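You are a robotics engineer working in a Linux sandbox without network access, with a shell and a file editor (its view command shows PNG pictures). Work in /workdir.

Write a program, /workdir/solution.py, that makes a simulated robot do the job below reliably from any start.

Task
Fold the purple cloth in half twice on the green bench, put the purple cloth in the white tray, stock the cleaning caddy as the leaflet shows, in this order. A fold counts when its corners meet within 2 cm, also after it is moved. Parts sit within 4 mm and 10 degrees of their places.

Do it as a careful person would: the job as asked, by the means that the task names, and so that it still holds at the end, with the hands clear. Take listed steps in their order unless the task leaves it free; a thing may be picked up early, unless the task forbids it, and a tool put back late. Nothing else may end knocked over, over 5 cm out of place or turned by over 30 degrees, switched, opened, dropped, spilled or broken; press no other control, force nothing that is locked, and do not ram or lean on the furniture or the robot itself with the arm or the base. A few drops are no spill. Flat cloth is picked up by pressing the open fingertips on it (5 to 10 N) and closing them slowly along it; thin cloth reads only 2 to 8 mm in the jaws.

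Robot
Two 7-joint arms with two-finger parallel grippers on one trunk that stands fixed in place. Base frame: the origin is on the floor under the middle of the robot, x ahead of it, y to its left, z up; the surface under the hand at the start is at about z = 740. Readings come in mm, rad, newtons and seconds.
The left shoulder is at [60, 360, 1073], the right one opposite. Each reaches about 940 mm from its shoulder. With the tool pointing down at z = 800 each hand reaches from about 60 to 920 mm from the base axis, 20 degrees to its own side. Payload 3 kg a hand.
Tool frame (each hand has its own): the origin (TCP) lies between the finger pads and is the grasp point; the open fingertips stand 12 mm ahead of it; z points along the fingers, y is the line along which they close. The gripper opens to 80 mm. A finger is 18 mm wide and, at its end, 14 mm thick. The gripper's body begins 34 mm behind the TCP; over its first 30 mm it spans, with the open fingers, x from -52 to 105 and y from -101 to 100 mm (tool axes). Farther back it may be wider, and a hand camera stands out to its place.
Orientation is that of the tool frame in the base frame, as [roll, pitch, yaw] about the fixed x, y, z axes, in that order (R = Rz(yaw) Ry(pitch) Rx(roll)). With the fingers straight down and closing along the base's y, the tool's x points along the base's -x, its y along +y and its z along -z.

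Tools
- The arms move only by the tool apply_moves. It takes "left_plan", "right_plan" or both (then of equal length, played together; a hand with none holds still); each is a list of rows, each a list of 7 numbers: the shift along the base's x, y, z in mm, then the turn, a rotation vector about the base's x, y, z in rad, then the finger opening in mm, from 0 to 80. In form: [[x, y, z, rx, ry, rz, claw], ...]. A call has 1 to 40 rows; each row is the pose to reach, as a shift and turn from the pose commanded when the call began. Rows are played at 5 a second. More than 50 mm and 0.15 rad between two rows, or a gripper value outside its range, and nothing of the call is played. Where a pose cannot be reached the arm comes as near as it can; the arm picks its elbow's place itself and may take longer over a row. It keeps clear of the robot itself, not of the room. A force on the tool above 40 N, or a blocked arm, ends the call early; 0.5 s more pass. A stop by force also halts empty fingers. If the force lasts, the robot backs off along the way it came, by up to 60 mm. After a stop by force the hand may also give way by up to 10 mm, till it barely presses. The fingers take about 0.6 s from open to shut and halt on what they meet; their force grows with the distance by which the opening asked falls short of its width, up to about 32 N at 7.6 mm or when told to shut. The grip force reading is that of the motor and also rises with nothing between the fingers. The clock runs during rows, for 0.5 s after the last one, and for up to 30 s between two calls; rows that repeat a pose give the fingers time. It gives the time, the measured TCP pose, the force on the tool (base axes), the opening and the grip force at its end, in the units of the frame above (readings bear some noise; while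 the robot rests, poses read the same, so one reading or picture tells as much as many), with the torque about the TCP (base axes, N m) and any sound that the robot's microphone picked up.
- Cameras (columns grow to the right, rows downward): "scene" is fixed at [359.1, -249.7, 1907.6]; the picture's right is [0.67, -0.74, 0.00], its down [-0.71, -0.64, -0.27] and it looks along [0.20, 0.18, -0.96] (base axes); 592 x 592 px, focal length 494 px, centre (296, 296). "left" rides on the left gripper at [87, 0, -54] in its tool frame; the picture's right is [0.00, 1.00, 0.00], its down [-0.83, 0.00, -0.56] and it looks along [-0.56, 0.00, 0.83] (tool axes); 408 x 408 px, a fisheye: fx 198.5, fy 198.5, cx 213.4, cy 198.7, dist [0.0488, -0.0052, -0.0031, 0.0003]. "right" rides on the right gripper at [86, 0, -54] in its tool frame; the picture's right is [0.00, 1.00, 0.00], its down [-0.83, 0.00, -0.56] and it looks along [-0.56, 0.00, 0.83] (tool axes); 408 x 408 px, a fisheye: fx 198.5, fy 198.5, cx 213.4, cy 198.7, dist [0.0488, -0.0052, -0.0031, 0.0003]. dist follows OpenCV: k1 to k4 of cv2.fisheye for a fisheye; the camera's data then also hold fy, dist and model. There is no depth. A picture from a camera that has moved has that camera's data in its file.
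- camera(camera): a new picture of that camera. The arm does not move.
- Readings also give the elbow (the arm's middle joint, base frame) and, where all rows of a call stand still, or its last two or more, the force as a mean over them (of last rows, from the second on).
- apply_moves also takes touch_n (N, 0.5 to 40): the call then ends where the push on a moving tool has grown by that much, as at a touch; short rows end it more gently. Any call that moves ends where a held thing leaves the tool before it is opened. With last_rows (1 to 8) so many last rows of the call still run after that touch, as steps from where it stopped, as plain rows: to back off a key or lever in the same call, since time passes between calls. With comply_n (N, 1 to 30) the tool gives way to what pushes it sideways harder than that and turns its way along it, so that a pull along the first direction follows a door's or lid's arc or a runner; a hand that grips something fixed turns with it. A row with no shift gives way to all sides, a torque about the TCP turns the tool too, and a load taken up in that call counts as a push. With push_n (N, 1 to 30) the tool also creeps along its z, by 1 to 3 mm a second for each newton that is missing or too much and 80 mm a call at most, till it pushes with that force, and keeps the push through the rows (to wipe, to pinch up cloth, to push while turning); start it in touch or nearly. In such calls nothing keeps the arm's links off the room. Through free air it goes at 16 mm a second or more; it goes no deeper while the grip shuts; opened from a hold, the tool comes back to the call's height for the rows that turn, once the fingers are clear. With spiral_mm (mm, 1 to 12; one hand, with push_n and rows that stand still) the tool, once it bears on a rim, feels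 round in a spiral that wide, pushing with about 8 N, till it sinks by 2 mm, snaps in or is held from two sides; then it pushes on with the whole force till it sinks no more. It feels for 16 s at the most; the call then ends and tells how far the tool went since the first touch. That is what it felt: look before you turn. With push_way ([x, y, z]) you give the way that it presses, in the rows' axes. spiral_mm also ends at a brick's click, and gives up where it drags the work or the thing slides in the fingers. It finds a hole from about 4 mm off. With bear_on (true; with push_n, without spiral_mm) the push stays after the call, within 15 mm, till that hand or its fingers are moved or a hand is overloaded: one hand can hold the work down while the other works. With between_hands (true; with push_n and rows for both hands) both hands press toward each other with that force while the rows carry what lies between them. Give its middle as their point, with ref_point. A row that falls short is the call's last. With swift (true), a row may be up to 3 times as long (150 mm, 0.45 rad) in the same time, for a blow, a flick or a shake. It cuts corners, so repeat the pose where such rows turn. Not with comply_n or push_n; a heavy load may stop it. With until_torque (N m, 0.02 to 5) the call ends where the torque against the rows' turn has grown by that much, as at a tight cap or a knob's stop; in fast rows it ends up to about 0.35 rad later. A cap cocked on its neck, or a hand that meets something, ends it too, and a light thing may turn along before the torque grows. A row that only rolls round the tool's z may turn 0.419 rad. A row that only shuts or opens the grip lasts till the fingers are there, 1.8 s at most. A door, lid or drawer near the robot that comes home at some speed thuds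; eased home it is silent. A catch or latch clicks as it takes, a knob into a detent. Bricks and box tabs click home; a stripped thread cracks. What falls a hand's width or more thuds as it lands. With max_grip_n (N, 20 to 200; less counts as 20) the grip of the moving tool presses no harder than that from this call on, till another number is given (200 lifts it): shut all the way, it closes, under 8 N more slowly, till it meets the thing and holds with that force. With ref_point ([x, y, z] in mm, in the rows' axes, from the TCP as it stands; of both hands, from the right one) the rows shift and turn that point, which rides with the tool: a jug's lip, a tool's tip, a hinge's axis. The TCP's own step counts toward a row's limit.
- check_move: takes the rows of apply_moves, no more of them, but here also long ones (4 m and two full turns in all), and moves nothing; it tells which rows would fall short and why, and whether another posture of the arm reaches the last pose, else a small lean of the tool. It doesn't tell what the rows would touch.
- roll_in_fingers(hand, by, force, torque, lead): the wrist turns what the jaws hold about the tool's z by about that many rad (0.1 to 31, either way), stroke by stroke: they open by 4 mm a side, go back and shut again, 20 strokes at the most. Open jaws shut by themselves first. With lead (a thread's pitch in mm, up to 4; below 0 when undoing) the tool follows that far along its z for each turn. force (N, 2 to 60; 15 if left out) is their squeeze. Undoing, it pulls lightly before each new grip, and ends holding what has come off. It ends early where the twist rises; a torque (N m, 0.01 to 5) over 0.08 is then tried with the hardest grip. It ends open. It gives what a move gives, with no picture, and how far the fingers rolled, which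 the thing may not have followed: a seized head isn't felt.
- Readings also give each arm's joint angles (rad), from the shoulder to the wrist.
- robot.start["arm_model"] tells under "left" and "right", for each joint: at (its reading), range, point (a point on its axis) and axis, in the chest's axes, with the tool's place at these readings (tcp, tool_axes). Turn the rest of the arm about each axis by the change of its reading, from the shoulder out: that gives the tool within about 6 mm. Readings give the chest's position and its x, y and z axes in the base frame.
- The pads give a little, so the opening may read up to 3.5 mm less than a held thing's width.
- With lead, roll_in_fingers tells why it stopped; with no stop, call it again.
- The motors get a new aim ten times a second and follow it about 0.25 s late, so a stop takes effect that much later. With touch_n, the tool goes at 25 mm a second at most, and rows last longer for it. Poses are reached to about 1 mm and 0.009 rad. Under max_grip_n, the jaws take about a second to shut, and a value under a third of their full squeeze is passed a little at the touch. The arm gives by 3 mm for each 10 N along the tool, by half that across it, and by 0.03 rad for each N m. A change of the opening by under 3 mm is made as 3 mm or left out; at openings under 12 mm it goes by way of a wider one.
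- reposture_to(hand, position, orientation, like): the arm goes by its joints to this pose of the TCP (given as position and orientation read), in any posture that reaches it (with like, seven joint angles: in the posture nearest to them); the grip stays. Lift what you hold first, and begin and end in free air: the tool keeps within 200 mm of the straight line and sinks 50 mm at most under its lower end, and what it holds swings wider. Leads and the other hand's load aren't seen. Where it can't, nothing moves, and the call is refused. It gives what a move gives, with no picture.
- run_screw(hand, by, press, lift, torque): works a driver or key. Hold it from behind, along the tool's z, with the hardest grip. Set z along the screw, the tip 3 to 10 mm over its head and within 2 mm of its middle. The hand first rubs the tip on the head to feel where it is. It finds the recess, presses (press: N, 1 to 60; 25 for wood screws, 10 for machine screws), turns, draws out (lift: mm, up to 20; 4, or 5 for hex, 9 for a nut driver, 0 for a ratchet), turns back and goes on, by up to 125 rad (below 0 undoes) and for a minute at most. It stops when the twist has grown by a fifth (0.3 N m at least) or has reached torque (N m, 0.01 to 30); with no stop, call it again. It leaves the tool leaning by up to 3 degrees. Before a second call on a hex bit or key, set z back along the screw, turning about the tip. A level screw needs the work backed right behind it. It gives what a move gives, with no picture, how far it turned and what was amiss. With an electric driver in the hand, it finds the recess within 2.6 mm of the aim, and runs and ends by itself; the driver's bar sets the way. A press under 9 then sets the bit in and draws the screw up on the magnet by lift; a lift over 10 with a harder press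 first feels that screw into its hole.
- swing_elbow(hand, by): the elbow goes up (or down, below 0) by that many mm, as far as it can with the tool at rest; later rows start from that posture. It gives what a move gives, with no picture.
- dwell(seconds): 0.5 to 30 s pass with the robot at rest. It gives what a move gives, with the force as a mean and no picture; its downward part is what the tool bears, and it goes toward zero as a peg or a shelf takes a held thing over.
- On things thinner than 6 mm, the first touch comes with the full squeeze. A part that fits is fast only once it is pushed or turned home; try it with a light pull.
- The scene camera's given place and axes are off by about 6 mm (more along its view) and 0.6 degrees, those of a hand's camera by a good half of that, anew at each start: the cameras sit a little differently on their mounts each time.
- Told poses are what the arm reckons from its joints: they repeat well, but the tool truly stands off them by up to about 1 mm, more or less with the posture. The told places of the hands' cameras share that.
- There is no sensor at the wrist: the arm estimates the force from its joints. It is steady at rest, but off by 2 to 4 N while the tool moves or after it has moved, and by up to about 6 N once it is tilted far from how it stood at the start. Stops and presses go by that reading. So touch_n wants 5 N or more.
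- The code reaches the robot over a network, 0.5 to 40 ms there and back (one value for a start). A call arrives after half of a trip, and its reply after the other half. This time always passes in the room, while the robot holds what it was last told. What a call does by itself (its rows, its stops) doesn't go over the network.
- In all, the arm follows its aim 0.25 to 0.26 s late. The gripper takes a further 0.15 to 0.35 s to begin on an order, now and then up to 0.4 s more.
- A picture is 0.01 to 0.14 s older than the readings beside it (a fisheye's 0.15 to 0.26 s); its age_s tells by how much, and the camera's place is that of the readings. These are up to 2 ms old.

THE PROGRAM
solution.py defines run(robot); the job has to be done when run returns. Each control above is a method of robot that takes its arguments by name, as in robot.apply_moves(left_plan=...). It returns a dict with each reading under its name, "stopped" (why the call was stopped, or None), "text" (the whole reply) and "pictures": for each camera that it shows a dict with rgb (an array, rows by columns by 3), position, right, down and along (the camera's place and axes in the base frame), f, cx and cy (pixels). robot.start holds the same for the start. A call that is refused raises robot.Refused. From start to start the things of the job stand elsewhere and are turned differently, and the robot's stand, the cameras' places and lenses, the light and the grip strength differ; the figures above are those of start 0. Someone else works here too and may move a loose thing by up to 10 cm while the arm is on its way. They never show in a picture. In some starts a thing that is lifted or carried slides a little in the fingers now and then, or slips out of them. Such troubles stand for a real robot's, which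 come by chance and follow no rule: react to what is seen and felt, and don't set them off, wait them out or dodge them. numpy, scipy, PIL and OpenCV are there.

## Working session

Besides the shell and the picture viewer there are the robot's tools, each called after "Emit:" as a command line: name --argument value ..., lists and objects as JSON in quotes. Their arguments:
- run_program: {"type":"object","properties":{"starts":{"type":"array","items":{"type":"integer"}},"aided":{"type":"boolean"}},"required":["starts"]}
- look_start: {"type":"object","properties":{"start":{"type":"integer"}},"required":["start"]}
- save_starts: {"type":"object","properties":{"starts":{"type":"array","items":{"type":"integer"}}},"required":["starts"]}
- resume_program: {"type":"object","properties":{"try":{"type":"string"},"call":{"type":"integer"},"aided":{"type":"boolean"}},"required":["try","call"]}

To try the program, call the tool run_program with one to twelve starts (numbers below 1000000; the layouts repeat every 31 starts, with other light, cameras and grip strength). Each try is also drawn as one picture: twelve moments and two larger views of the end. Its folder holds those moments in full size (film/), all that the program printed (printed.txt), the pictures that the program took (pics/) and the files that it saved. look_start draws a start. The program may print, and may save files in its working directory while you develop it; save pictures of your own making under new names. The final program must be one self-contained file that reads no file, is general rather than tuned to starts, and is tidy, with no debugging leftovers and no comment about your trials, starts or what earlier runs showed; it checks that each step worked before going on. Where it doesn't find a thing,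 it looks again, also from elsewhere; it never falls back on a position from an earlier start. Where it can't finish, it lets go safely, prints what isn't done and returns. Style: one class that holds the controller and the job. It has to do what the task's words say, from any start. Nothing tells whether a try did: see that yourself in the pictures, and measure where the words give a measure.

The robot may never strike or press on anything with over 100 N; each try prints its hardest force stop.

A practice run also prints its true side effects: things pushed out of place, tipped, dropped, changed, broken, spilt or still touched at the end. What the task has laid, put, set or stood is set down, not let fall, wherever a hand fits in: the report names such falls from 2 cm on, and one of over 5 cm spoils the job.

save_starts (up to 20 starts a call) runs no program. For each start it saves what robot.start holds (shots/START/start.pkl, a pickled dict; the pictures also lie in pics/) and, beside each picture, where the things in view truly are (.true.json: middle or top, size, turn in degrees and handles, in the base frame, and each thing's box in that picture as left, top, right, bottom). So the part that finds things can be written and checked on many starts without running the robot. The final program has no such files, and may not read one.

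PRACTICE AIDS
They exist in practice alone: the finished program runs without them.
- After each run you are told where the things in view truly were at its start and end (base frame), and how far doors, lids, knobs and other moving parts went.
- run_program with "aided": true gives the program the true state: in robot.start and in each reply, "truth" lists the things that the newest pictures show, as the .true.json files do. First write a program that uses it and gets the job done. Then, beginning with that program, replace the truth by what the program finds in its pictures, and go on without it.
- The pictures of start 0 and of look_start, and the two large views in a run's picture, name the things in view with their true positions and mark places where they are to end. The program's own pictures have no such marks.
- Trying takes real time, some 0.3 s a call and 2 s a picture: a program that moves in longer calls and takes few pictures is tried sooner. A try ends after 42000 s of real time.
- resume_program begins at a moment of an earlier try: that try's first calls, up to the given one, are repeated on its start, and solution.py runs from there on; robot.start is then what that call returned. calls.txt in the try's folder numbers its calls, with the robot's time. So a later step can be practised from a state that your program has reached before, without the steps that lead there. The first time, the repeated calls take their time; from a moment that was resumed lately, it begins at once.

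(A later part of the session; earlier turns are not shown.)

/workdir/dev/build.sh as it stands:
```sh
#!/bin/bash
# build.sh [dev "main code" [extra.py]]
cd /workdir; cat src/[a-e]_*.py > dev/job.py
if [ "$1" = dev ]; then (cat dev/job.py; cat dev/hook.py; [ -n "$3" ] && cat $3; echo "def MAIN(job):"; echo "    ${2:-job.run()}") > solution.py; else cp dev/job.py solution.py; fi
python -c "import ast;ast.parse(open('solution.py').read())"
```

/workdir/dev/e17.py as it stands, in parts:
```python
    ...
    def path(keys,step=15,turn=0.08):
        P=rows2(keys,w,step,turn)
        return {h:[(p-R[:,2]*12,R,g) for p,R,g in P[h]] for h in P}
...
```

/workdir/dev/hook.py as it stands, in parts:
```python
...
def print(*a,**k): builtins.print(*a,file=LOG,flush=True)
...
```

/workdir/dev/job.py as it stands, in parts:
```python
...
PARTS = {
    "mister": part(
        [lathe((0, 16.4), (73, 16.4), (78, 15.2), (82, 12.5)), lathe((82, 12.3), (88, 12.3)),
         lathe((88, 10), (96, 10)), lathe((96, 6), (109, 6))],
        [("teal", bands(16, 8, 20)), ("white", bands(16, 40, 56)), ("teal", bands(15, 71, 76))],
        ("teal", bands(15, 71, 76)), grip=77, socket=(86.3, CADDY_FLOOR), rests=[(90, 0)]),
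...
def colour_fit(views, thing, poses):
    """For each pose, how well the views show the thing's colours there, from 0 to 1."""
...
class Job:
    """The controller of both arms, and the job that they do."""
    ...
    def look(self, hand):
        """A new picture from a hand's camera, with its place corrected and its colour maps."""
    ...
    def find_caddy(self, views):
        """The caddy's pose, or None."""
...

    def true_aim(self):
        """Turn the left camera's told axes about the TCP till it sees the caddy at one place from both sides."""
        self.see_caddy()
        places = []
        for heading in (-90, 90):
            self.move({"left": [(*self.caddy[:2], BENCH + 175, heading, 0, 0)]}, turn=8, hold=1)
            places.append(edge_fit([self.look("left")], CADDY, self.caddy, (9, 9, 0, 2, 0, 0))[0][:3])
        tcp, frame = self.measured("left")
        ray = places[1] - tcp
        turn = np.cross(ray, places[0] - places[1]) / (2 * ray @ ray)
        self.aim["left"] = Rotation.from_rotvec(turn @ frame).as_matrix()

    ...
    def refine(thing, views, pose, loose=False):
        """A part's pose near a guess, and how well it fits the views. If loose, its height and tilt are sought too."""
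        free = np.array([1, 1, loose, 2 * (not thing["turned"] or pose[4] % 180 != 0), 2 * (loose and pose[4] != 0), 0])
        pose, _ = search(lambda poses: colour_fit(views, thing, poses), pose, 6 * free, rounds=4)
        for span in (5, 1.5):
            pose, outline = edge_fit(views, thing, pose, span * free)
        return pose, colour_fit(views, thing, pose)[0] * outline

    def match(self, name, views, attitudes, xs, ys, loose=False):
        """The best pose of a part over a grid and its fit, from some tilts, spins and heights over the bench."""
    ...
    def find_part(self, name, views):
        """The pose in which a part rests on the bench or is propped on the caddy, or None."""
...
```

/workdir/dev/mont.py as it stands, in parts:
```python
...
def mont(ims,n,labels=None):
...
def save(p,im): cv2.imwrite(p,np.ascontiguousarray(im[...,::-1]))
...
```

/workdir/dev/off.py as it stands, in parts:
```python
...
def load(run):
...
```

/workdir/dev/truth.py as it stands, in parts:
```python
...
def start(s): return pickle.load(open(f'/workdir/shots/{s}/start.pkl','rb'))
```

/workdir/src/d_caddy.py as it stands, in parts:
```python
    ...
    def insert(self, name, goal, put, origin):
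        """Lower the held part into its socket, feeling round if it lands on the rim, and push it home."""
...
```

Emit:
run_program --starts '[1000,1001,1002,1003,1004,1005,1006,1007,1008,1009,1010,1011]'

```text
start 1000: the program ran to its end; ended at 530 s after 338 calls; force stops 0; side effects: none; picture: runs/081_start1000/film.png
truly, at the start (base frame, mm): purple cloth middle [665.0, 55.0, 741.0], its own corners [[453.0, 193.0, 741.0], [525.0, -155.0, 741.0], [874.0, -78.0, 741.0], [804.0, 260.0, 741.0]], 100% lying open; green bench top [797.0, 383.0, 740.0], turned -90.0 degrees; tray top [666.0, -384.0, 744.0], turned -97.0 degrees; teal mister middle [770.0, 331.0, 794.0], turned -72.0 degrees; red dust blower middle [807.0, 445.0, 799.0], turned -115.0 degrees; yellow lens brush middle [637.0, 424.0, 792.0], turned -113.0 degrees; blue swab tube middle [842.0, 280.0, 781.0], turned -65.0 degrees; orange squeegee middle [698.0, 270.0, 771.0], turned -83.0 degrees; white mister cap middle [712.0, 414.0, 753.0], turned 107.0 degrees; cleaning caddy middle [547.0, 388.0, 757.0], turned -90.0 degrees; brass thumb nut middle [599.0, 638.0, 753.0], turned -90.0 degrees; brass thumb nut middle [547.0, 678.0, 753.0], turned -90.0 degrees; white tray middle [666.0, -384.0, 755.0], turned -97.0 degrees; brass thumb nut middle [599.0, 718.0, 753.0], turned -90.0 degrees; clamp rest middle [652.0, 698.0, 746.0], turned -90.0 degrees; clear press plate middle [707.0, 698.0, 770.0], turned -90.0 degrees
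truly, at the end (base frame, mm): purple cloth middle [670.0, -390.0, 748.0], its own corners [[595.0, -296.0, 751.0], [594.0, -298.0, 745.0], [590.0, -305.0, 747.0], [591.0, -300.0, 748.0]], 26% lying open; green bench top [797.0, 383.0, 740.0], turned -90.0 degrees; tray top [666.0, -384.0, 744.0], turned -97.0 degrees; teal mister middle [548.0, 474.0, 802.0], turned -72.0 degrees; red dust blower middle [547.0, 421.0, 807.0], turned -114.0 degrees; yellow lens brush middle [546.0, 376.0, 800.0], turned -135.0 degrees; blue swab tube middle [547.0, 335.0, 789.0], turned -51.0 degrees; orange squeegee middle [547.0, 293.0, 779.0], turned -90.0 degrees; white mister cap middle [548.0, 474.0, 849.0], turned 106.0 degrees; cleaning caddy middle [547.0, 388.0, 757.0], turned -90.0 degrees; leaflet middle [1017.0, 389.0, 873.0], turned -93.0 degrees; white tray middle [666.0, -384.0, 755.0], turned -97.0 degrees
The folded cloth lies in the tray and the caddy is stocked.

start 1001: the program ran to its end; ended at 547 s after 346 calls; force stops 0; side effects: none; picture: runs/081_start1001/film.png
truly, at the start (base frame, mm): purple cloth middle [688.0, 10.0, 741.0], its own corners [[489.0, 166.0, 741.0], [530.0, -187.0, 741.0], [884.0, -141.0, 741.0], [845.0, 202.0, 741.0]], 100% lying open; green bench top [797.0, 383.0, 740.0], turned -90.0 degrees; tray top [680.0, -341.0, 744.0], turned -99.0 degrees; teal mister middle [665.0, 468.0, 794.0], turned -164.0 degrees; red dust blower middle [785.0, 436.0, 799.0], turned -85.0 degrees; yellow lens brush middle [667.0, 301.0, 792.0], turned -79.0 degrees; blue swab tube middle [796.0, 361.0, 781.0], turned -37.0 degrees; orange squeegee middle [729.0, 346.0, 771.0], turned -63.0 degrees; white mister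 cap middle [710.0, 281.0, 753.0], turned -109.0 degrees; cleaning caddy middle [547.0, 388.0, 757.0], turned -90.0 degrees; brass thumb nut middle [599.0, 638.0, 753.0], turned -90.0 degrees; brass thumb nut middle [547.0, 678.0, 753.0], turned -90.0 degrees
truly, at the end (base frame, mm): purple cloth middle [677.0, -346.0, 749.0], its own corners [[606.0, -251.0, 750.0], [604.0, -251.0, 745.0], [598.0, -257.0, 747.0], [605.0, -250.0, 747.0]], 25% lying open; green bench top [797.0, 383.0, 740.0], turned -90.0 degrees; tray top [680.0, -341.0, 744.0], turned -99.0 degrees; teal mister middle [548.0, 474.0, 802.0], turned -163.0 degrees; red dust blower middle [548.0, 421.0, 807.0], turned -84.0 degrees; yellow lens brush middle [547.0, 376.0, 800.0], turned -79.0 degrees; blue swab tube middle [547.0, 336.0, 789.0], turned -29.0 degrees; orange squeegee middle [548.0, 294.0, 779.0], turned 89.0 degrees; white mister cap middle [548.0, 474.0, 849.0], turned -109.0 degrees; cleaning caddy middle [547.0, 388.0, 757.0], turned -90.0 degrees; leaflet middle [1016.0, 352.0, 873.0], turned -86.0 degrees; white tray middle [680.0, -341.0, 755.0], turned -99.0 degrees
The folded cloth lies in the tray and the caddy is stocked.

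start 1002: the program ran to its end; ended at 572 s after 386 calls; force stops 0; side effects: none; picture: runs/081_start1002/film.png
truly, at the start (base frame, mm): purple cloth middle [698.0, -6.0, 741.0], its own corners [[489.0, 136.0, 741.0], [554.0, -213.0, 741.0], [904.0, -143.0, 741.0], [840.0, 197.0, 741.0]], 100% lying open; green bench top [797.0, 383.0, 740.0], turned -90.0 degrees; tray top [658.0, -367.0, 744.0], turned -98.0 degrees; teal mister middle [797.0, 536.0, 794.0], turned 6.0 degrees; red dust blower middle [714.0, 533.0, 799.0], turned -101.0 degrees; yellow lens brush middle [751.0, 298.0, 792.0], turned -113.0 degrees; blue swab tube middle [803.0, 418.0, 781.0], turned 90.0 degrees; orange squeegee middle [626.0, 308.0, 771.0], turned -103.0 degrees; white mister cap middle [715.0, 399.0, 753.0], turned -13.0 degrees; brass thumb nut middle [547.0, 678.0, 753.0], turned -90.0 degrees; brass thumb nut middle [547.0, 758.0, 753.0], turned -90.0 degrees; brass thumb nut middle [599.0, 718.0, 753.0], turned -90.0 degrees; brass thumb nut middle [599.0, 638.0, 753.0], turned -90.0 degrees; white tray middle [658.0, -367.0, 755.0], turned -98.0 degrees; clamp rest middle [652.0, 698.0, 746.0], turned -90.0 degrees
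truly, at the end (base frame, mm): purple cloth middle [659.0, -368.0, 750.0], its own corners [[585.0, -275.0, 751.0], [586.0, -276.0, 745.0], [582.0, -280.0, 746.0], [581.0, -278.0, 748.0]], 25% lying open; green bench top [797.0, 383.0, 740.0], turned -90.0 degrees; tray top [658.0, -367.0, 744.0], turned -98.0 degrees; teal mister middle [548.0, 474.0, 802.0], turned 6.0 degrees; red dust blower middle [548.0, 421.0, 807.0], turned -105.0 degrees; yellow lens brush middle [548.0, 376.0, 800.0], turned -117.0 degrees; blue swab tube middle [548.0, 335.0, 789.0], turned 91.0 degrees; orange squeegee middle [548.0, 294.0, 779.0], turned -91.0 degrees; white mister cap middle [548.0, 474.0, 849.0], turned -14.0 degrees; cleaning caddy middle [547.0, 388.0, 757.0], turned -90.0 degrees; leaflet middle [1005.0, 388.0, 873.0], turned -84.0 degrees; white tray middle [658.0, -367.0, 755.0], turned -98.0 degrees
The folded cloth lies in the tray and the caddy is stocked.

start 1003: the program ran to its end; ended at 524 s after 338 calls; force stops 0; side effects: none; picture: runs/081_start1003/film.png
truly, at the start (base frame, mm): purple cloth middle [682.0, -113.0, 741.0], its own corners [[472.0, 28.0, 741.0], [539.0, -321.0, 741.0], [889.0, -250.0, 741.0], [824.0, 90.0, 741.0]], 100% lying open; green bench top [797.0, 283.0, 740.0], turned -90.0 degrees; tray top [710.0, -454.0, 744.0], turned -90.0 degrees; teal mister middle [857.0, 351.0, 794.0], turned -15.0 degrees; red dust blower middle [684.0, 366.0, 799.0], turned -172.0 degrees; yellow lens brush middle [776.0, 346.0, 792.0], turned -84.0 degrees; blue swab tube middle [723.0, 139.0, 781.0], turned 155.0 degrees; orange squeegee middle [777.0, 239.0, 771.0], turned -95.0 degrees; white mister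 cap middle [804.0, 181.0, 753.0], turned 14.0 degrees; cleaning caddy middle [547.0, 288.0, 757.0], turned -90.0 degrees; white tray middle [710.0, -454.0, 755.0], turned -90.0 degrees
truly, at the end (base frame, mm): purple cloth middle [707.0, -454.0, 748.0], its own corners [[621.0, -371.0, 751.0], [620.0, -372.0, 745.0], [616.0, -381.0, 747.0], [619.0, -374.0, 746.0]], 26% lying open; green bench top [797.0, 283.0, 740.0], turned -90.0 degrees; tray top [710.0, -454.0, 744.0], turned -90.0 degrees; teal mister middle [548.0, 372.0, 802.0], turned -15.0 degrees; red dust blower middle [548.0, 321.0, 807.0], turned -172.0 degrees; yellow lens brush middle [548.0, 275.0, 800.0], turned -84.0 degrees; blue swab tube middle [548.0, 235.0, 789.0], turned 157.0 degrees; orange squeegee middle [548.0, 193.0, 779.0], turned -90.0 degrees; white mister cap middle [548.0, 372.0, 849.0], turned 15.0 degrees; cleaning caddy middle [548.0, 287.0, 757.0], turned -90.0 degrees; leaflet middle [1004.0, 226.0, 873.0], turned -91.0 degrees; white tray middle [710.0, -454.0, 755.0], turned -90.0 degrees
The folded cloth lies in the tray and the caddy is stocked.

start 1004: the program ran to its end; ended at 537 s after 348 calls; force stops 0; side effects: none; picture: runs/081_start1004/film.png
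truly, at the start (base frame, mm): purple cloth middle [692.0, 29.0, 741.0], its own corners [[483.0, 171.0, 741.0], [548.0, -178.0, 741.0], [898.0, -108.0, 741.0], [834.0, 232.0, 741.0]], 100% lying open; green bench top [797.0, 383.0, 740.0], turned -90.0 degrees; tray top [665.0, -377.0, 744.0], turned -91.0 degrees; teal mister middle [660.0, 520.0, 794.0], turned -148.0 degrees; red dust blower middle [771.0, 395.0, 799.0], turned 85.0 degrees; yellow lens brush middle [693.0, 313.0, 792.0], turned -95.0 degrees; blue swab tube middle [828.0, 284.0, 781.0], turned 176.0 degrees; orange squeegee middle [666.0, 261.0, 771.0], turned -92.0 degrees; white mister cap middle [817.0, 474.0, 753.0], turned 41.0 degrees; brass thumb nut middle [547.0, 678.0, 753.0], turned -90.0 degrees; brass thumb nut middle [547.0, 758.0, 753.0], turned -90.0 degrees; brass thumb nut middle [599.0, 718.0, 753.0], turned -90.0 degrees; brass thumb nut middle [599.0, 638.0, 753.0], turned -90.0 degrees
truly, at the end (base frame, mm): purple cloth middle [660.0, -385.0, 748.0], its own corners [[583.0, -292.0, 749.0], [581.0, -293.0, 745.0], [577.0, -300.0, 747.0], [581.0, -294.0, 747.0]], 26% lying open; green bench top [797.0, 383.0, 740.0], turned -90.0 degrees; tray top [665.0, -377.0, 744.0], turned -91.0 degrees; teal mister middle [547.0, 474.0, 802.0], turned -149.0 degrees; red dust blower middle [548.0, 421.0, 807.0], turned 84.0 degrees; yellow lens brush middle [547.0, 376.0, 800.0], turned -92.0 degrees; blue swab tube middle [547.0, 336.0, 789.0], turned -141.0 degrees; orange squeegee middle [546.0, 294.0, 779.0], turned -90.0 degrees; white mister cap middle [547.0, 474.0, 849.0], turned 42.0 degrees; cleaning caddy middle [547.0, 388.0, 757.0], turned -90.0 degrees; leaflet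 middle [988.0, 431.0, 873.0], turned -97.0 degrees; white tray middle [665.0, -377.0, 755.0], turned -91.0 degrees
The folded cloth lies in the tray and the caddy is stocked.

start 1005: the program ran to its end; ended at 847 s after 615 calls; force stops 0; side effects: none; picture: runs/081_start1005/film.png
truly, at the start (base frame, mm): purple cloth middle [685.0, -107.0, 741.0], its own corners [[477.0, 37.0, 741.0], [539.0, -313.0, 741.0], [890.0, -246.0, 741.0], [830.0, 94.0, 741.0]], 100% lying open; green bench top [797.0, 233.0, 740.0], turned -90.0 degrees; tray top [658.0, -531.0, 744.0], turned -97.0 degrees; teal mister middle [668.0, 400.0, 794.0], turned 143.0 degrees; red dust blower middle [772.0, 229.0, 799.0], turned 112.0 degrees; yellow lens brush middle [746.0, 159.0, 792.0], turned -98.0 degrees; blue swab tube middle [702.0, 266.0, 781.0], turned -29.0 degrees; orange squeegee middle [645.0, 161.0, 771.0], turned -104.0 degrees; white mister cap middle [625.0, 255.0, 753.0], turned -113.0 degrees; brass thumb nut middle [547.0, 608.0, 753.0], turned -90.0 degrees; brass thumb nut middle [547.0, 528.0, 753.0], turned -90.0 degrees; brass thumb nut middle [599.0, 568.0, 753.0], turned -90.0 degrees; brass thumb nut middle [599.0, 488.0, 753.0], turned -90.0 degrees; red frame middle [637.0, 783.0, 756.0], turned 180.0 degrees; clamp rest middle [652.0, 548.0, 746.0], turned -90.0 degrees
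truly, at the end (base frame, mm): purple cloth middle [656.0, -528.0, 748.0], its own corners [[578.0, -438.0, 750.0], [577.0, -439.0, 745.0], [572.0, -448.0, 747.0], [577.0, -438.0, 747.0]], 26% lying open; green bench top [797.0, 233.0, 740.0], turned -90.0 degrees; tray top [658.0, -531.0, 744.0], turned -97.0 degrees; teal mister middle [548.0, 325.0, 802.0], turned 143.0 degrees; red dust blower middle [548.0, 272.0, 807.0], turned 112.0 degrees; yellow lens brush middle [548.0, 227.0, 800.0], turned -90.0 degrees; blue swab tube middle [547.0, 187.0, 789.0], turned -28.0 degrees; orange squeegee middle [549.0, 145.0, 779.0], turned -90.0 degrees; white mister cap middle [548.0, 325.0, 849.0], turned -113.0 degrees; cleaning caddy middle [548.0, 239.0, 757.0], turned -90.0 degrees; leaflet middle [1005.0, 72.0, 873.0], turned -92.0 degrees; white tray middle [658.0, -531.0, 755.0], turned -97.0 degrees
Looking again, as the squeegee isn't where it was.
Looking again, as the squeegee isn't where it was.
Looking again, as the squeegee isn't where it was.
Looking again, as the squeegee isn't where it was.
Looking again, as the squeegee isn't where it was.
Looking again, as a move ended early: stopped in row 11 (left hand): the held thing left the tool; the commanded pose is now the measured one.
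The folded cloth lies in the tray and the caddy is stocked.

start 1006: the program ran to its end; ended at 576 s after 347 calls; force stops 0; side effects: none; picture: runs/081_start1006/film.png
truly, at the start (base frame, mm): purple cloth middle [698.0, -25.0, 741.0], its own corners [[498.0, 129.0, 741.0], [542.0, -223.0, 741.0], [896.0, -174.0, 741.0], [852.0, 169.0, 741.0]], 100% lying open; green bench top [797.0, 333.0, 740.0], turned -90.0 degrees; tray top [704.0, -402.0, 744.0], turned -78.0 degrees; teal mister middle [838.0, 301.0, 794.0], turned 32.0 degrees; red dust blower middle [785.0, 444.0, 799.0], turned 5.0 degrees; yellow lens brush middle [781.0, 328.0, 792.0], turned -79.0 degrees; blue swab tube middle [595.0, 485.0, 781.0], turned 35.0 degrees; orange squeegee middle [720.0, 318.0, 771.0], turned -33.0 degrees; white mister cap middle [716.0, 180.0, 753.0], turned -167.0 degrees; cleaning caddy middle [547.0, 338.0, 757.0], turned -90.0 degrees; brass thumb nut middle [599.0, 588.0, 753.0], turned -90.0 degrees; brass thumb nut middle [547.0, 628.0, 753.0], turned -90.0 degrees; brass thumb nut middle [599.0, 668.0, 753.0], turned -90.0 degrees; clamp rest middle [652.0, 648.0, 746.0], turned -90.0 degrees; clear press plate middle [707.0, 648.0, 770.0], turned -90.0 degrees; white tray middle [704.0, -402.0, 755.0], turned -78.0 degrees
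truly, at the end (base frame, mm): purple cloth middle [702.0, -405.0, 749.0], its own corners [[602.0, -341.0, 751.0], [600.0, -343.0, 745.0], [600.0, -346.0, 746.0], [598.0, -345.0, 748.0]], 25% lying open; green bench top [797.0, 333.0, 740.0], turned -90.0 degrees; tray top [704.0, -402.0, 744.0], turned -78.0 degrees; teal mister middle [547.0, 423.0, 802.0], turned 32.0 degrees; red dust blower middle [547.0, 371.0, 807.0], turned 4.0 degrees; yellow lens brush middle [547.0, 326.0, 800.0], turned -80.0 degrees; blue swab tube middle [547.0, 286.0, 789.0], turned 33.0 degrees; orange squeegee middle [546.0, 243.0, 779.0], turned 90.0 degrees; white mister cap middle [547.0, 423.0, 849.0], turned -167.0 degrees; cleaning caddy middle [547.0, 337.0, 757.0], turned -90.0 degrees; leaflet middle [1008.0, 330.0, 873.0], turned -93.0 degrees; white tray middle [704.0, -402.0, 755.0], turned -78.0 degrees
The folded cloth lies in the tray and the caddy is stocked.

start 1007: the program ran to its end; ended at 614 s after 394 calls; force stops 0; side effects: none; picture: runs/081_start1007/film.png
truly, at the start (base frame, mm): purple cloth middle [692.0, 3.0, 741.0], its own corners [[476.0, 135.0, 741.0], [558.0, -211.0, 741.0], [904.0, -124.0, 741.0], [825.0, 212.0, 741.0]], 100% lying open; green bench top [797.0, 383.0, 740.0], turned -90.0 degrees; tray top [702.0, -368.0, 744.0], turned -110.0 degrees; teal mister middle [667.0, 511.0, 794.0], turned -32.0 degrees; red dust blower middle [843.0, 373.0, 799.0], turned 33.0 degrees; yellow lens brush middle [672.0, 378.0, 792.0], turned -122.0 degrees; blue swab tube middle [726.0, 270.0, 781.0], turned 94.0 degrees; orange squeegee middle [625.0, 341.0, 771.0], turned -86.0 degrees; white mister cap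 middle [662.0, 244.0, 753.0], turned -158.0 degrees; cleaning caddy middle [547.0, 388.0, 757.0], turned -90.0 degrees; brass thumb nut middle [599.0, 638.0, 753.0], turned -90.0 degrees; brass thumb nut middle [547.0, 678.0, 753.0], turned -90.0 degrees; white tray middle [702.0, -368.0, 755.0], turned -110.0 degrees
truly, at the end (base frame, mm): purple cloth middle [698.0, -370.0, 747.0], its own corners [[649.0, -264.0, 750.0], [651.0, -260.0, 745.0], [645.0, -262.0, 746.0], [649.0, -260.0, 747.0]], 26% lying open; green bench top [797.0, 383.0, 740.0], turned -90.0 degrees; tray top [702.0, -368.0, 744.0], turned -110.0 degrees; teal mister middle [548.0, 473.0, 802.0], turned -29.0 degrees; red dust blower middle [547.0, 421.0, 807.0], turned 34.0 degrees; yellow lens brush middle [547.0, 375.0, 800.0], turned -122.0 degrees; blue swab tube middle [547.0, 335.0, 789.0], turned 95.0 degrees; orange squeegee middle [547.0, 293.0, 779.0], turned 90.0 degrees; white mister cap middle [548.0, 473.0, 849.0], turned -159.0 degrees; cleaning caddy middle [547.0, 387.0, 757.0], turned -90.0 degrees; leaflet middle [1005.0, 330.0, 873.0], turned -89.0 degrees; white tray middle [702.0, -368.0, 755.0], turned -110.0 degrees
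Looking again, as a move ended early: stopped in row 3 (left hand): the held thing left the tool; the commanded pose is now the measured one.
The folded cloth lies in the tray and the caddy is stocked.

start 1008: the program ran to its end; ended at 528 s after 342 calls; force stops 0; side effects: none; picture: runs/081_start1008/film.png
truly, at the start (base frame, mm): purple cloth middle [707.0, -37.0, 741.0], its own corners [[501.0, 110.0, 741.0], [558.0, -240.0, 741.0], [910.0, -179.0, 741.0], [855.0, 162.0, 741.0]], 100% lying open; green bench top [797.0, 333.0, 740.0], turned -90.0 degrees; tray top [711.0, -413.0, 744.0], turned -95.0 degrees; teal mister middle [852.0, 355.0, 794.0], turned 68.0 degrees; red dust blower middle [692.0, 187.0, 799.0], turned 70.0 degrees; yellow lens brush middle [647.0, 338.0, 792.0], turned -126.0 degrees; blue swab tube middle [827.0, 456.0, 781.0], turned -143.0 degrees; orange squeegee middle [686.0, 256.0, 771.0], turned -62.0 degrees; white mister cap middle [701.0, 351.0, 753.0], turned 74.0 degrees; white tray middle [711.0, -413.0, 755.0], turned -95.0 degrees; brass thumb nut middle [547.0, 708.0, 753.0], turned -90.0 degrees; brass thumb nut middle [547.0, 628.0, 753.0], turned -90.0 degrees; brass thumb nut middle [599.0, 668.0, 753.0], turned -90.0 degrees; brass thumb nut middle [599.0, 588.0, 753.0], turned -90.0 degrees
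truly, at the end (base frame, mm): purple cloth middle [708.0, -413.0, 748.0], its own corners [[626.0, -326.0, 750.0], [625.0, -326.0, 745.0], [619.0, -337.0, 747.0], [625.0, -327.0, 747.0]], 25% lying open; green bench top [797.0, 333.0, 740.0], turned -90.0 degrees; tray top [711.0, -413.0, 744.0], turned -95.0 degrees; teal mister middle [547.0, 423.0, 802.0], turned 67.0 degrees; red dust blower middle [547.0, 371.0, 807.0], turned 71.0 degrees; yellow lens brush middle [546.0, 325.0, 800.0], turned -125.0 degrees; blue swab tube middle [547.0, 285.0, 789.0], turned -143.0 degrees; orange squeegee middle [547.0, 243.0, 779.0], turned 90.0 degrees; white mister cap middle [547.0, 423.0, 849.0], turned 74.0 degrees; cleaning caddy middle [547.0, 337.0, 757.0], turned -90.0 degrees; leaflet middle [1008.0, 239.0, 873.0], turned -90.0 degrees; white tray middle [711.0, -413.0, 755.0], turned -95.0 degrees
The folded cloth lies in the tray and the caddy is stocked.

start 1009: the program ran to its end; ended at 589 s after 375 calls; force stops 0; side effects: none; picture: runs/081_start1009/film.png
truly, at the start (base frame, mm): purple cloth middle [674.0, -35.0, 741.0], its own corners [[456.0, 93.0, 741.0], [543.0, -251.0, 741.0], [889.0, -159.0, 741.0], [803.0, 176.0, 741.0]], 100% lying open; green bench top [797.0, 333.0, 740.0], turned -90.0 degrees; tray top [590.0, -407.0, 744.0], turned -91.0 degrees; teal mister middle [586.0, 502.0, 794.0], turned 174.0 degrees; red dust blower middle [784.0, 439.0, 799.0], turned -56.0 degrees; yellow lens brush middle [688.0, 238.0, 792.0], turned -83.0 degrees; blue swab tube middle [821.0, 250.0, 781.0], turned -6.0 degrees; orange squeegee middle [639.0, 383.0, 771.0], turned -82.0 degrees; white mister cap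 middle [632.0, 309.0, 753.0], turned -87.0 degrees; cleaning caddy middle [547.0, 338.0, 757.0], turned -90.0 degrees; white tray middle [590.0, -407.0, 755.0], turned -91.0 degrees; brass thumb nut middle [599.0, 588.0, 753.0], turned -90.0 degrees; brass thumb nut middle [547.0, 628.0, 753.0], turned -90.0 degrees
truly, at the end (base frame, mm): purple cloth middle [589.0, -413.0, 747.0], its own corners [[504.0, -330.0, 750.0], [504.0, -328.0, 745.0], [501.0, -330.0, 746.0], [501.0, -329.0, 747.0]], 27% lying open; green bench top [797.0, 333.0, 740.0], turned -90.0 degrees; tray top [590.0, -407.0, 744.0], turned -91.0 degrees; teal mister middle [548.0, 423.0, 802.0], turned 174.0 degrees; red dust blower middle [547.0, 370.0, 807.0], turned -55.0 degrees; yellow lens brush middle [547.0, 325.0, 800.0], turned -84.0 degrees; blue swab tube middle [546.0, 284.0, 789.0], turned -6.0 degrees; orange squeegee middle [547.0, 242.0, 779.0], turned 90.0 degrees; white mister cap middle [548.0, 423.0, 849.0], turned -86.0 degrees; cleaning caddy middle [547.0, 337.0, 757.0], turned -90.0 degrees; leaflet middle [1017.0, 317.0, 873.0], turned -94.0 degrees; white tray middle [590.0, -407.0, 755.0], turned -91.0 degrees
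The folded cloth lies in the tray and the caddy is stocked.

start 1010: the program ran to its end; ended at 547 s after 337 calls; force stops 0; side effects: none; picture: runs/081_start1010/film.png
truly, at the start (base frame, mm): purple cloth middle [664.0, -63.0, 741.0], its own corners [[463.0, 91.0, 741.0], [508.0, -261.0, 741.0], [862.0, -212.0, 741.0], [818.0, 131.0, 741.0]], 100% lying open; green bench top [797.0, 283.0, 740.0], turned -90.0 degrees; tray top [643.0, -473.0, 744.0], turned -90.0 degrees; teal mister middle [640.0, 354.0, 794.0], turned -6.0 degrees; red dust blower middle [808.0, 303.0, 799.0], turned 22.0 degrees; yellow lens brush middle [667.0, 286.0, 792.0], turned -97.0 degrees; blue swab tube middle [744.0, 278.0, 781.0], turned 73.0 degrees; orange squeegee middle [637.0, 205.0, 771.0], turned -102.0 degrees; white mister cap middle [727.0, 435.0, 753.0], turned 176.0 degrees; cleaning caddy middle [547.0, 288.0, 757.0], turned -90.0 degrees; white tray middle [643.0, -473.0, 755.0], turned -90.0 degrees; brass thumb nut middle [599.0, 538.0, 753.0], turned -90.0 degrees; brass thumb nut middle [547.0, 578.0, 753.0], turned -90.0 degrees
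truly, at the end (base frame, mm): purple cloth middle [641.0, -475.0, 748.0], its own corners [[554.0, -397.0, 750.0], [555.0, -392.0, 745.0], [550.0, -397.0, 747.0], [552.0, -393.0, 748.0]], 26% lying open; green bench top [797.0, 283.0, 740.0], turned -90.0 degrees; tray top [643.0, -473.0, 744.0], turned -90.0 degrees; teal mister middle [548.0, 374.0, 802.0], turned -7.0 degrees; red dust blower middle [548.0, 322.0, 807.0], turned 20.0 degrees; yellow lens brush middle [546.0, 275.0, 800.0], turned -97.0 degrees; blue swab tube middle [547.0, 235.0, 789.0], turned 72.0 degrees; orange squeegee middle [547.0, 193.0, 779.0], turned -90.0 degrees; white mister cap middle [548.0, 374.0, 849.0], turned 176.0 degrees; cleaning caddy middle [547.0, 288.0, 757.0], turned -90.0 degrees; leaflet middle [998.0, 214.0, 873.0], turned -86.0 degrees; white tray middle [643.0, -473.0, 755.0], turned -90.0 degrees
The folded cloth lies in the tray and the caddy is stocked.

start 1011: the program ran to its end; ended at 544 s after 348 calls; force stops 0; side effects: none; picture: runs/081_start1011/film.png
truly, at the start (base frame, mm): purple cloth middle [684.0, -97.0, 741.0], its own corners [[480.0, 53.0, 741.0], [532.0, -299.0, 741.0], [885.0, -242.0, 741.0], [834.0, 100.0, 741.0]], 100% lying open; green bench top [797.0, 233.0, 740.0], turned -90.0 degrees; tray top [651.0, -532.0, 744.0], turned -85.0 degrees; teal mister middle [759.0, 180.0, 794.0], turned 66.0 degrees; red dust blower middle [851.0, 388.0, 799.0], turned 125.0 degrees; yellow lens brush middle [790.0, 281.0, 792.0], turned -106.0 degrees; blue swab tube middle [704.0, 423.0, 781.0], turned -33.0 degrees; orange squeegee middle [666.0, 142.0, 771.0], turned -90.0 degrees; white mister cap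 middle [738.0, 378.0, 753.0], turned -88.0 degrees; brass thumb nut middle [547.0, 608.0, 753.0], turned -90.0 degrees; red frame middle [637.0, 783.0, 756.0], turned 180.0 degrees; brass thumb nut middle [599.0, 568.0, 753.0], turned -90.0 degrees; brass thumb nut middle [547.0, 528.0, 753.0], turned -90.0 degrees; purple glue tube middle [772.0, 713.0, 829.0], turned 0.0 degrees; clamp rest middle [652.0, 548.0, 746.0], turned -90.0 degrees; brass thumb nut middle [599.0, 488.0, 753.0], turned -90.0 degrees
truly, at the end (base frame, mm): purple cloth middle [653.0, -535.0, 749.0], its own corners [[558.0, -465.0, 750.0], [558.0, -464.0, 745.0], [554.0, -470.0, 747.0], [557.0, -463.0, 748.0]], 25% lying open; green bench top [797.0, 233.0, 740.0], turned -90.0 degrees; tray top [651.0, -532.0, 744.0], turned -85.0 degrees; teal mister middle [548.0, 323.0, 802.0], turned 65.0 degrees; red dust blower middle [547.0, 272.0, 807.0], turned 126.0 degrees; yellow lens brush middle [547.0, 225.0, 800.0], turned -106.0 degrees; blue swab tube middle [547.0, 186.0, 789.0], turned -33.0 degrees; orange squeegee middle [547.0, 143.0, 779.0], turned -90.0 degrees; white mister cap middle [548.0, 323.0, 849.0], turned -84.0 degrees; cleaning caddy middle [547.0, 238.0, 757.0], turned -90.0 degrees; leaflet middle [1026.0, 140.0, 873.0], turned -90.0 degrees; white tray middle [651.0, -532.0, 755.0], turned -85.0 degrees
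The folded cloth lies in the tray and the caddy is stocked.
```

```bash
cd /workdir && md5sum solution.py && cp solution.py dev/good_081.py && ls runs/081_start1005/pics | wc -l && ls runs/081_start1005/pics | sed -n '1,200p' | grep png | tr '\n' ' '; bash dev/build.sh dev
```

```text
d80584eee9edc66c4957eee00131c457  solution.py
324
000_left.png 000_right.png 000_scene.png 004_right.png 007_right.png 015_right.png 026_left.png 027_right.png 037_left.png 038_right.png 040_left.png 041_right.png 052_right.png 054_right.png 062_right.png 073_left.png 074_right.png 082_left.png 083_right.png 086_left.png 087_right.png 097_right.png 099_right.png 121_right.png 126_left.png 128_left.png 131_left.png 133_left.png 135_left.png 138_left.png 141_left.png 143_left.png 145_left.png 147_left.png 149_left.png 155_left.png 167_left.png 178_left.png 180_left.png 182_left.png 184_left.png 187_left.png 189_left.png 191_left.png 193_left.png 200_left.png 210_left.png 223_left.png 225_left.png 227_left.png 229_left.png 231_left.png 242_left.png 244_left.png 246_left.png 248_left.png 250_left.png 256_left.png 268_left.png 279_left.png 281_left.png 284_left.png 286_left.png 288_left.png 293_left.png 305_left.png 316_left.png 319_left.png 321_left.png 323_left.png 325_left.png 330_left.png 342_left.png 352_left.png 354_left.png 357_left.png 359_left.png 361_left.png 387_left.png 404_left.png 406_left.png 408_left.png 410_left.png 412_left.png 417_left.png 427_left.png 438_left.png 440_left.png 442_left.png 444_left.png 446_left.png 449_left.png 451_left.png 453_left.png 456_left.png 458_left.png 460_left.png 462_left.png 464_left.png 466_left.png 
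```

Emit:
run_program --starts '[1005]' --aided true

```text
start 1005: the program ran to its end; ended at 720 s after 478 calls; force stops 0; side effects: none; picture: runs/082_start1005/film.png
truly, at the start (base frame, mm): purple cloth middle [685.0, -107.0, 741.0], its own corners [[477.0, 37.0, 741.0], [539.0, -313.0, 741.0], [890.0, -246.0, 741.0], [830.0, 94.0, 741.0]], 100% lying open; green bench top [797.0, 233.0, 740.0], turned -90.0 degrees; tray top [658.0, -531.0, 744.0], turned -97.0 degrees; teal mister middle [668.0, 400.0, 794.0], turned 143.0 degrees; red dust blower middle [772.0, 229.0, 799.0], turned 112.0 degrees; yellow lens brush middle [746.0, 159.0, 792.0], turned -98.0 degrees; blue swab tube middle [702.0, 266.0, 781.0], turned -29.0 degrees; orange squeegee middle [645.0, 161.0, 771.0], turned -104.0 degrees; white mister cap middle [625.0, 255.0, 753.0], turned -113.0 degrees; brass thumb nut middle [547.0, 608.0, 753.0], turned -90.0 degrees; brass thumb nut middle [547.0, 528.0, 753.0], turned -90.0 degrees; brass thumb nut middle [599.0, 568.0, 753.0], turned -90.0 degrees; brass thumb nut middle [599.0, 488.0, 753.0], turned -90.0 degrees; red frame middle [637.0, 783.0, 756.0], turned 180.0 degrees; clamp rest middle [652.0, 548.0, 746.0], turned -90.0 degrees
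truly, at the end (base frame, mm): purple cloth middle [659.0, -531.0, 748.0], its own corners [[580.0, -441.0, 750.0], [581.0, -439.0, 745.0], [576.0, -446.0, 747.0], [580.0, -440.0, 747.0]], 26% lying open; green bench top [797.0, 233.0, 740.0], turned -90.0 degrees; tray top [658.0, -531.0, 744.0], turned -97.0 degrees; teal mister middle [548.0, 323.0, 802.0], turned 143.0 degrees; red dust blower middle [548.0, 271.0, 807.0], turned 113.0 degrees; yellow lens brush middle [548.0, 225.0, 800.0], turned -90.0 degrees; blue swab tube middle [548.0, 185.0, 789.0], turned -29.0 degrees; orange squeegee middle [548.0, 143.0, 779.0], turned -90.0 degrees; white mister cap middle [548.0, 323.0, 849.0], turned -42.0 degrees; cleaning caddy middle [547.0, 238.0, 757.0], turned -90.0 degrees; leaflet middle [1005.0, 72.0, 873.0], turned -92.0 degrees; white tray middle [658.0, -531.0, 755.0], turned -97.0 degrees
```

```bash
cd /workdir && bash dev/build.sh; grep -E "survey|Looking|MOVED|squeegee|left the tool" runs/082_start1005/log.txt | sed -E 's/ +/ /g' | cut -c1-240 | tail -22; ls runs/081_start1005/pics | grep png | tail -n +101 | tr '\n' ' '; awk 'NR>=358 && NR<=420{printf "%s:%s ",$1,substr($4,1,3)}' runs/081_start1005/calls.txt; cat dev/mont.py | head -30
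```

```text
 #173 t298 ['stopped in row 1 (left hand): the held thing left the tool'] ('l', [624.9, 256.0, 891.1], [-0.6, -0.8, -0.2], 0.0)
Looking again, as a move ended early: stopped in row 1 (left hand): the held thing left the tool; the commanded pose is now the measured one.
#188 t317 survey caddy err [0.8 0.4 0.1] back 914/909.0 clutter 2175 stocked 1 | cap [0. 0. 0.] err [1.6 0.4 0. ] true ([599, 184, 753], -90.0, 90)
#198 t331 plan_transfer squeegee take [648.3 168.8 776.2 165.9 0. -35. ] put [677.6 -26.8 776.2 135. 0. -35. ] carry z [820, 820, 820, 820, 820] | true ([645, 161, 771], -104.0, 0)
#207 t343 take squeegee [ 0.2 0. -0.2] | true ([646, 161, 771], -104.0, 0) jaws 52.0 80.1
#214 t356 transfer squeegee None | true ([673, -31, 771], -135.0, 0)
#225 t367 survey caddy err [0.5 0.8 0.1] back 914/909.0 clutter 2190 stocked 1 | cap [0. 0. 0.] err [1.5 2.6 0. ] true ([599, 184, 753], -90.0, 90)
#261 t416 survey caddy err [0.6 0.7 0.3] back 914/909.0 clutter 2181 stocked 1 | cap [0. 0. 0.] err [-0.6 6.3 0. ] true ([611, -121, 753], -74.0, 90)
#296 t470 survey caddy err [0.7 0.6 0.1] back 914/909.0 clutter 2187 stocked 1
#334 t521 survey caddy err [ 0.4 -0.2 0.1] back 914/909.0 clutter 2169 stocked 2
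#352 t547 survey caddy err [ 0.8 -0.3 0.1] back 914/909.0 clutter 2181 stocked 2
#385 t595 survey caddy err [ 0.8 -0. 0.2] back 914/909.0 clutter 2193 stocked 3
#414 t637 survey caddy err [ 0.8 0. -0.1] back 914/909.0 clutter 2190 stocked 4
#446 t680 survey caddy err [0.9 0.2 0.2] back 914/909.0 clutter 2172 stocked 5
#447 t680 plan_transfer squeegee take [674.8 -30. 774. 135.6 0. 0. ] put [548.2 143.8 782. 180.2 0. 0. ] carry z [799, 799, 810, 822, 822] | true ([673, -31, 771], -135.0, 0)
#457 t692 take squeegee [-0.1 0. -0.1] | true ([673, -31, 771], -135.0, 0) jaws 51.3 80.1
#460 t696 held_foot squeegee [-0.3 0.9 40.2] | true ([548, 144, 819], -90.0, 0)
 SLID #462 squeegee [-1.1 0.7 15.1] [-0.6 0.7 21.7] 1
#464 t704 insert squeegee None | true ([548, 143, 779], -90.0, 0)
#467 t708 transfer squeegee None | true ([548, 143, 779], -90.0, 0)
#478 t720 survey caddy err [ 1.1 -0.2 0.3] back 914/909.0 clutter 2181 stocked 6
END t720 real 1043 {'mister': ([548, 323, 802], 143.0, 0), 'cap': ([548, 323, 849], -42.0, 0), 'blower': ([548, 271, 807], 113.0, 0), 'brush': ([548, 225, 800], -90.0, 0), 'swab tube': ([548, 185, 789], -29.0, 0), 'squeegee': ([548, 143, 77
468_left.png 470_left.png 473_left.png 475_left.png 477_left.png 479_left.png 482_left.png 484_left.png 486_left.png 488_left.png 491_left.png 493_left.png 495_left.png 497_left.png 499_left.png 501_left.png 503_left.png 505_left.png 508_left.png 510_left.png 513_left.png 515_left.png 517_left.png 519_left.png 521_left.png 523_left.png 526_left.png 528_left.png 530_left.png 532_left.png 534_left.png 536_left.png 538_left.png 540_left.png 546_left.png 562_left.png 564_left.png 566_left.png 568_left.png 570_left.png 573_left.png 575_left.png 577_left.png 582_left.png 598_left.png 600_left.png 603_left.png 605_left.png 607_left.png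 612_left.png 624_left.png 626_left.png 628_left.png 630_left.png 632_left.png 638_left.png 645_left.png 659_left.png 661_left.png 663_left.png 665_left.png 667_left.png 358:app 359:app 360:cam 361:app 362:cam 363:app 364:cam 365:app 366:cam 367:app 368:cam 369:che 370:app 371:app 372:app 373:cam 374:app 375:app 376:app 377:app 378:app 379:app 380:app 381:app 382:cam 383:app 384:app 385:app 386:app 387:app 388:app 389:app 390:app 391:app 392:app 393:cam 394:app 395:cam 396:app 397:cam 398:app 399:cam 400:app 401:cam 402:app 403:cam 404:app 405:cam 406:app 407:cam 408:app 409:app 410:cam 411:app 412:cam 413:app 414:cam 415:app 416:cam 417:app 418:cam 419:app 420:cam import sys,pickle,numpy as np,cv2
def mont(ims,n,labels=None):
    h=max(i.shape[0] for i in ims); w=max(i.shape[1] for i in ims)
    r=(len(ims)+n-1)//n
    o=np.zeros((r*h,n*w,3),np.uint8)
    for k,i in enumerate(ims):
        y,x=(k//n)*h,(k%n)*w
        o[y:y+i.shape[0],x:x+i.shape[1]]=i
        if labels: cv2.putText(o,str(labels[k]),(x+4,y+20),0,0.6,(255,255,0),2)
    return o
def save(p,im): cv2.imwrite(p,np.ascontiguousarray(im[...,::-1]))
if __name__=='__main__':
    for a in range(0,36,9):
        ss=list(range(a,a+9))
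        ims=[pickle.load(open(f'shots/{s}/start.pkl','rb'))['pictures']['scene']['rgb'] for s in ss]
        save(f'view/scene{a}.png',mont(ims,3,ss))
```

```bash
cd /workdir && python - <<'E'
import sys; sys.path.insert(0,'dev')
from mont import *
ids=[427,438,440,442,444,446,449,451,453]
ims=[np.clip(cv2.imread(f'runs/081_start1005/pics/{i:03d}_left.png')[::-1,::-1,::-1]*1.3,0,255).astype(np.uint8) for i in ids]
save('view/a.png',mont(ims,3,ids))
E
cat runs/081_start1005/pics/446_left.json
```

```text
{"position": [593.2, 99.4, 1040.6], "right": [-0.0075, 1.0, 0.0019], "down": [0.8246, 0.0051, 0.5658], "along": [0.5657, 0.0058, -0.8246], "f": 198.5, "cx": 213.4, "cy": 198.7, "fy": 198.5, "dist": [0.0488, -0.0052, -0.0031, 0.0003], "model": "fisheye", "age_s": 0.228}
```

View /workdir/view/a.png

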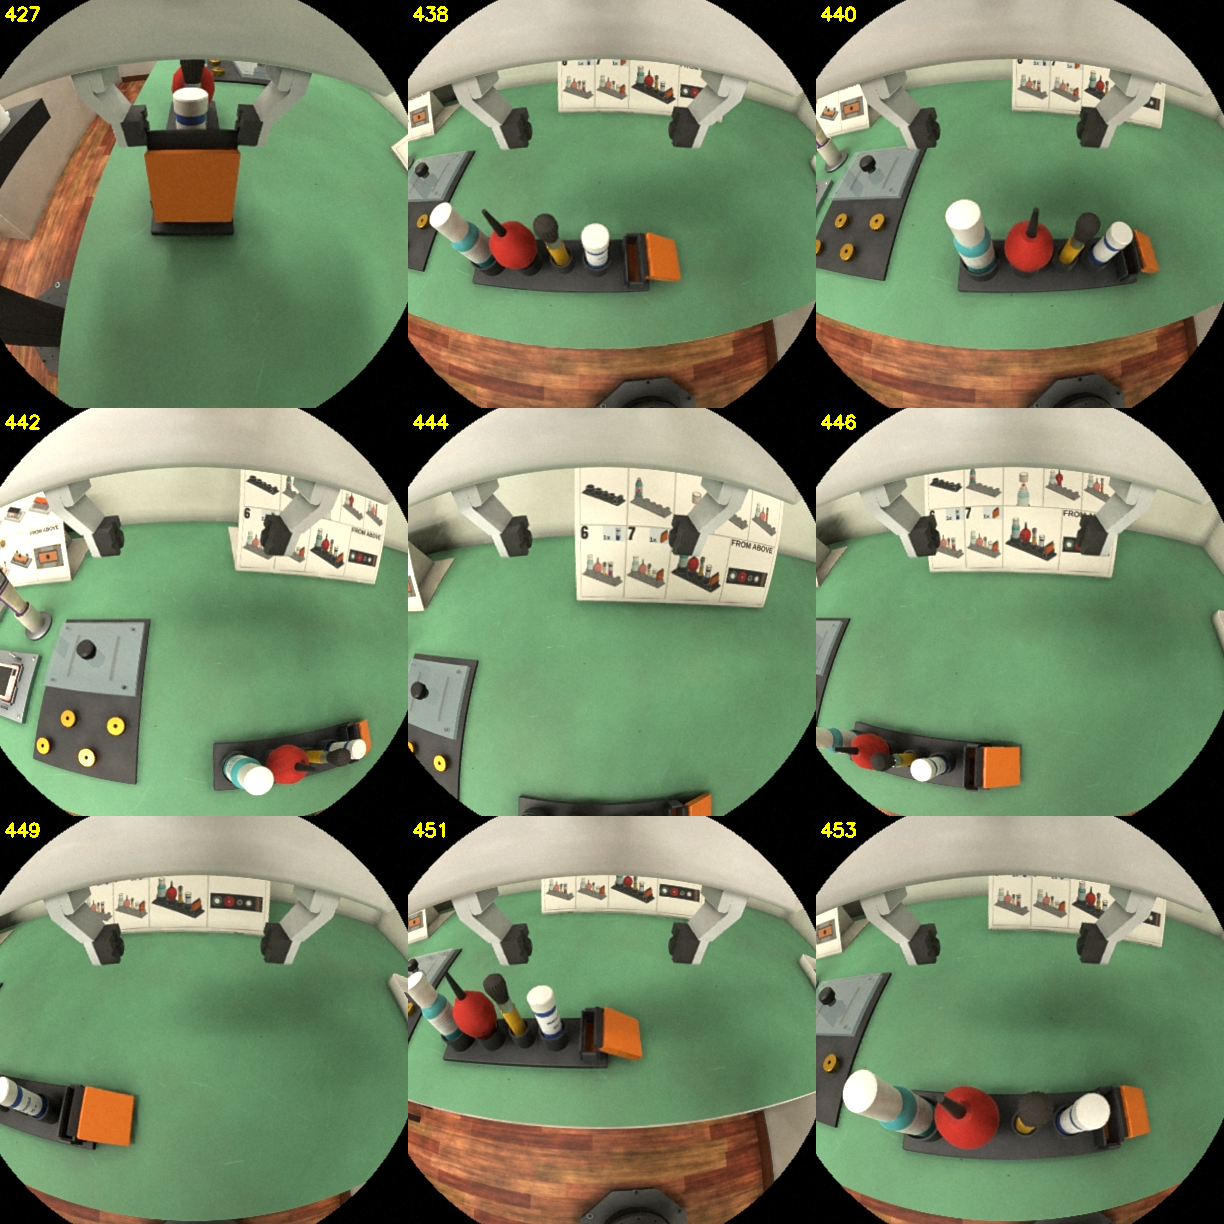

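```bash
cd /workdir && grep -E "mount_error|true_aim" runs/082_start1005/log.txt; cat > dev/t49.py <<'E'
import sys,json,time
sys.path.insert(0,'dev')
from job import *
import pickle
np.set_printoptions(precision=1,suppress=True,linewidth=200)
D='runs/081_start1005/pics/'
class R:
    def __init__(s): s.start=pickle.load(open('shots/0/start.pkl','rb'))
    def camera(s,camera): return {'pictures':{camera:s.pic}}
job=Job(R()); job.edge=447.5
def view(i):
    j=json.load(open(D+f'{i:03d}_left.json')); j['rgb']=cv2.imread(D+f'{i:03d}_left.png')[...,::-1].copy()
    B=np.array([j['right'],j['down'],j['along']]).T; C=np.array([[0,1,0],[-.83,0,-.56],[-.56,0,.83]]).T
    F=Rotation.from_matrix(B@np.linalg.inv(C)); 
    job.reading=dict(job.reading,left_orientation=F.as_euler('xyz'),left_position=np.array(j['position'])-F.as_matrix()@[86.5,0,-53.7])
    job.robot.pic=j; return job.look('left')
view(26)
job.aim['left']=Rotation.from_rotvec(np.radians(eval(open('runs/082_start1005/log.txt').read().split('true_aim')[1].split('\n')[0].strip().replace(' ',',')))).as_matrix()
if __name__=='__main__':
    ids=[438,440,442,444,446,449,451,453,456,458,460,462,464,466,468,470,473,475,477,479,482,484,486,488,491,493,495,497,499,501,503,505,508,510,513,515,517,519,521,523,526,528,530,532,534,536,538,540]
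    for k in range(0,len(ids),8):
        V=[view(i) for i in ids[k:k+8]]
        job.caddy=job.find_caddy(V[:2]); job.leaflet=(0,910)
        x,y=job.caddy[:2]; n='squeegee'
        flat=job.match(n,V[:5],[(*r,0) for r in PARTS[n]['rests']],np.arange(job.edge,930,5), y+np.arange(-520,420,5))
        prop=job.match(n,V[:5],product((0,25,50,70,90,110,130),[0],(3,18,34)),x+np.arange(-110,110,5),y+np.arange(-190,190,5),loose=True)
        p=job.find_part(n,V[:5])
        print(ids[k],'flat',flat[0],round(flat[1],2),'prop',prop[0],round(prop[1],2))
        for loose in (False,True):
            r=job.refine(PARTS[n],V[5:],p,loose); print('    inspect',loose,r[0],round(r[1],2),colour_fit(V[5:],PARTS[n],r[0]).round(2).tolist())
E
timeout 550 python dev/t49.py
```

```text
#4 t5 mount_error  [-2.7 -2.4  4.1]
#21 t30 mount_error  [ 4.4 -1.2  0.9]
#110 t215 true_aim  [-0.3, 0.05, 0.0]Traceback (most recent call last):
  File "/workdir/dev/t49.py", line 18, in <module>
    job.aim['left']=Rotation.from_rotvec(np.radians(eval(open('runs/082_start1005/log.txt').read().split('true_aim')[1].split('\n')[0].strip().replace(' ',',')))).as_matrix()
                                                    ~~~~^^^^^^^^^^^^^^^^^^^^^^^^^^^^^^^^^^^^^^^^^^^^^^^^^^^^^^^^^^^^^^^^^^^^^^^^^^^^^^^^^^^^^^^^^^^^^^^^^^^^^^^^
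  File "<string>", line 1
    [-0.3,,0.05,,0.0]
          ^
SyntaxError: invalid syntax
```

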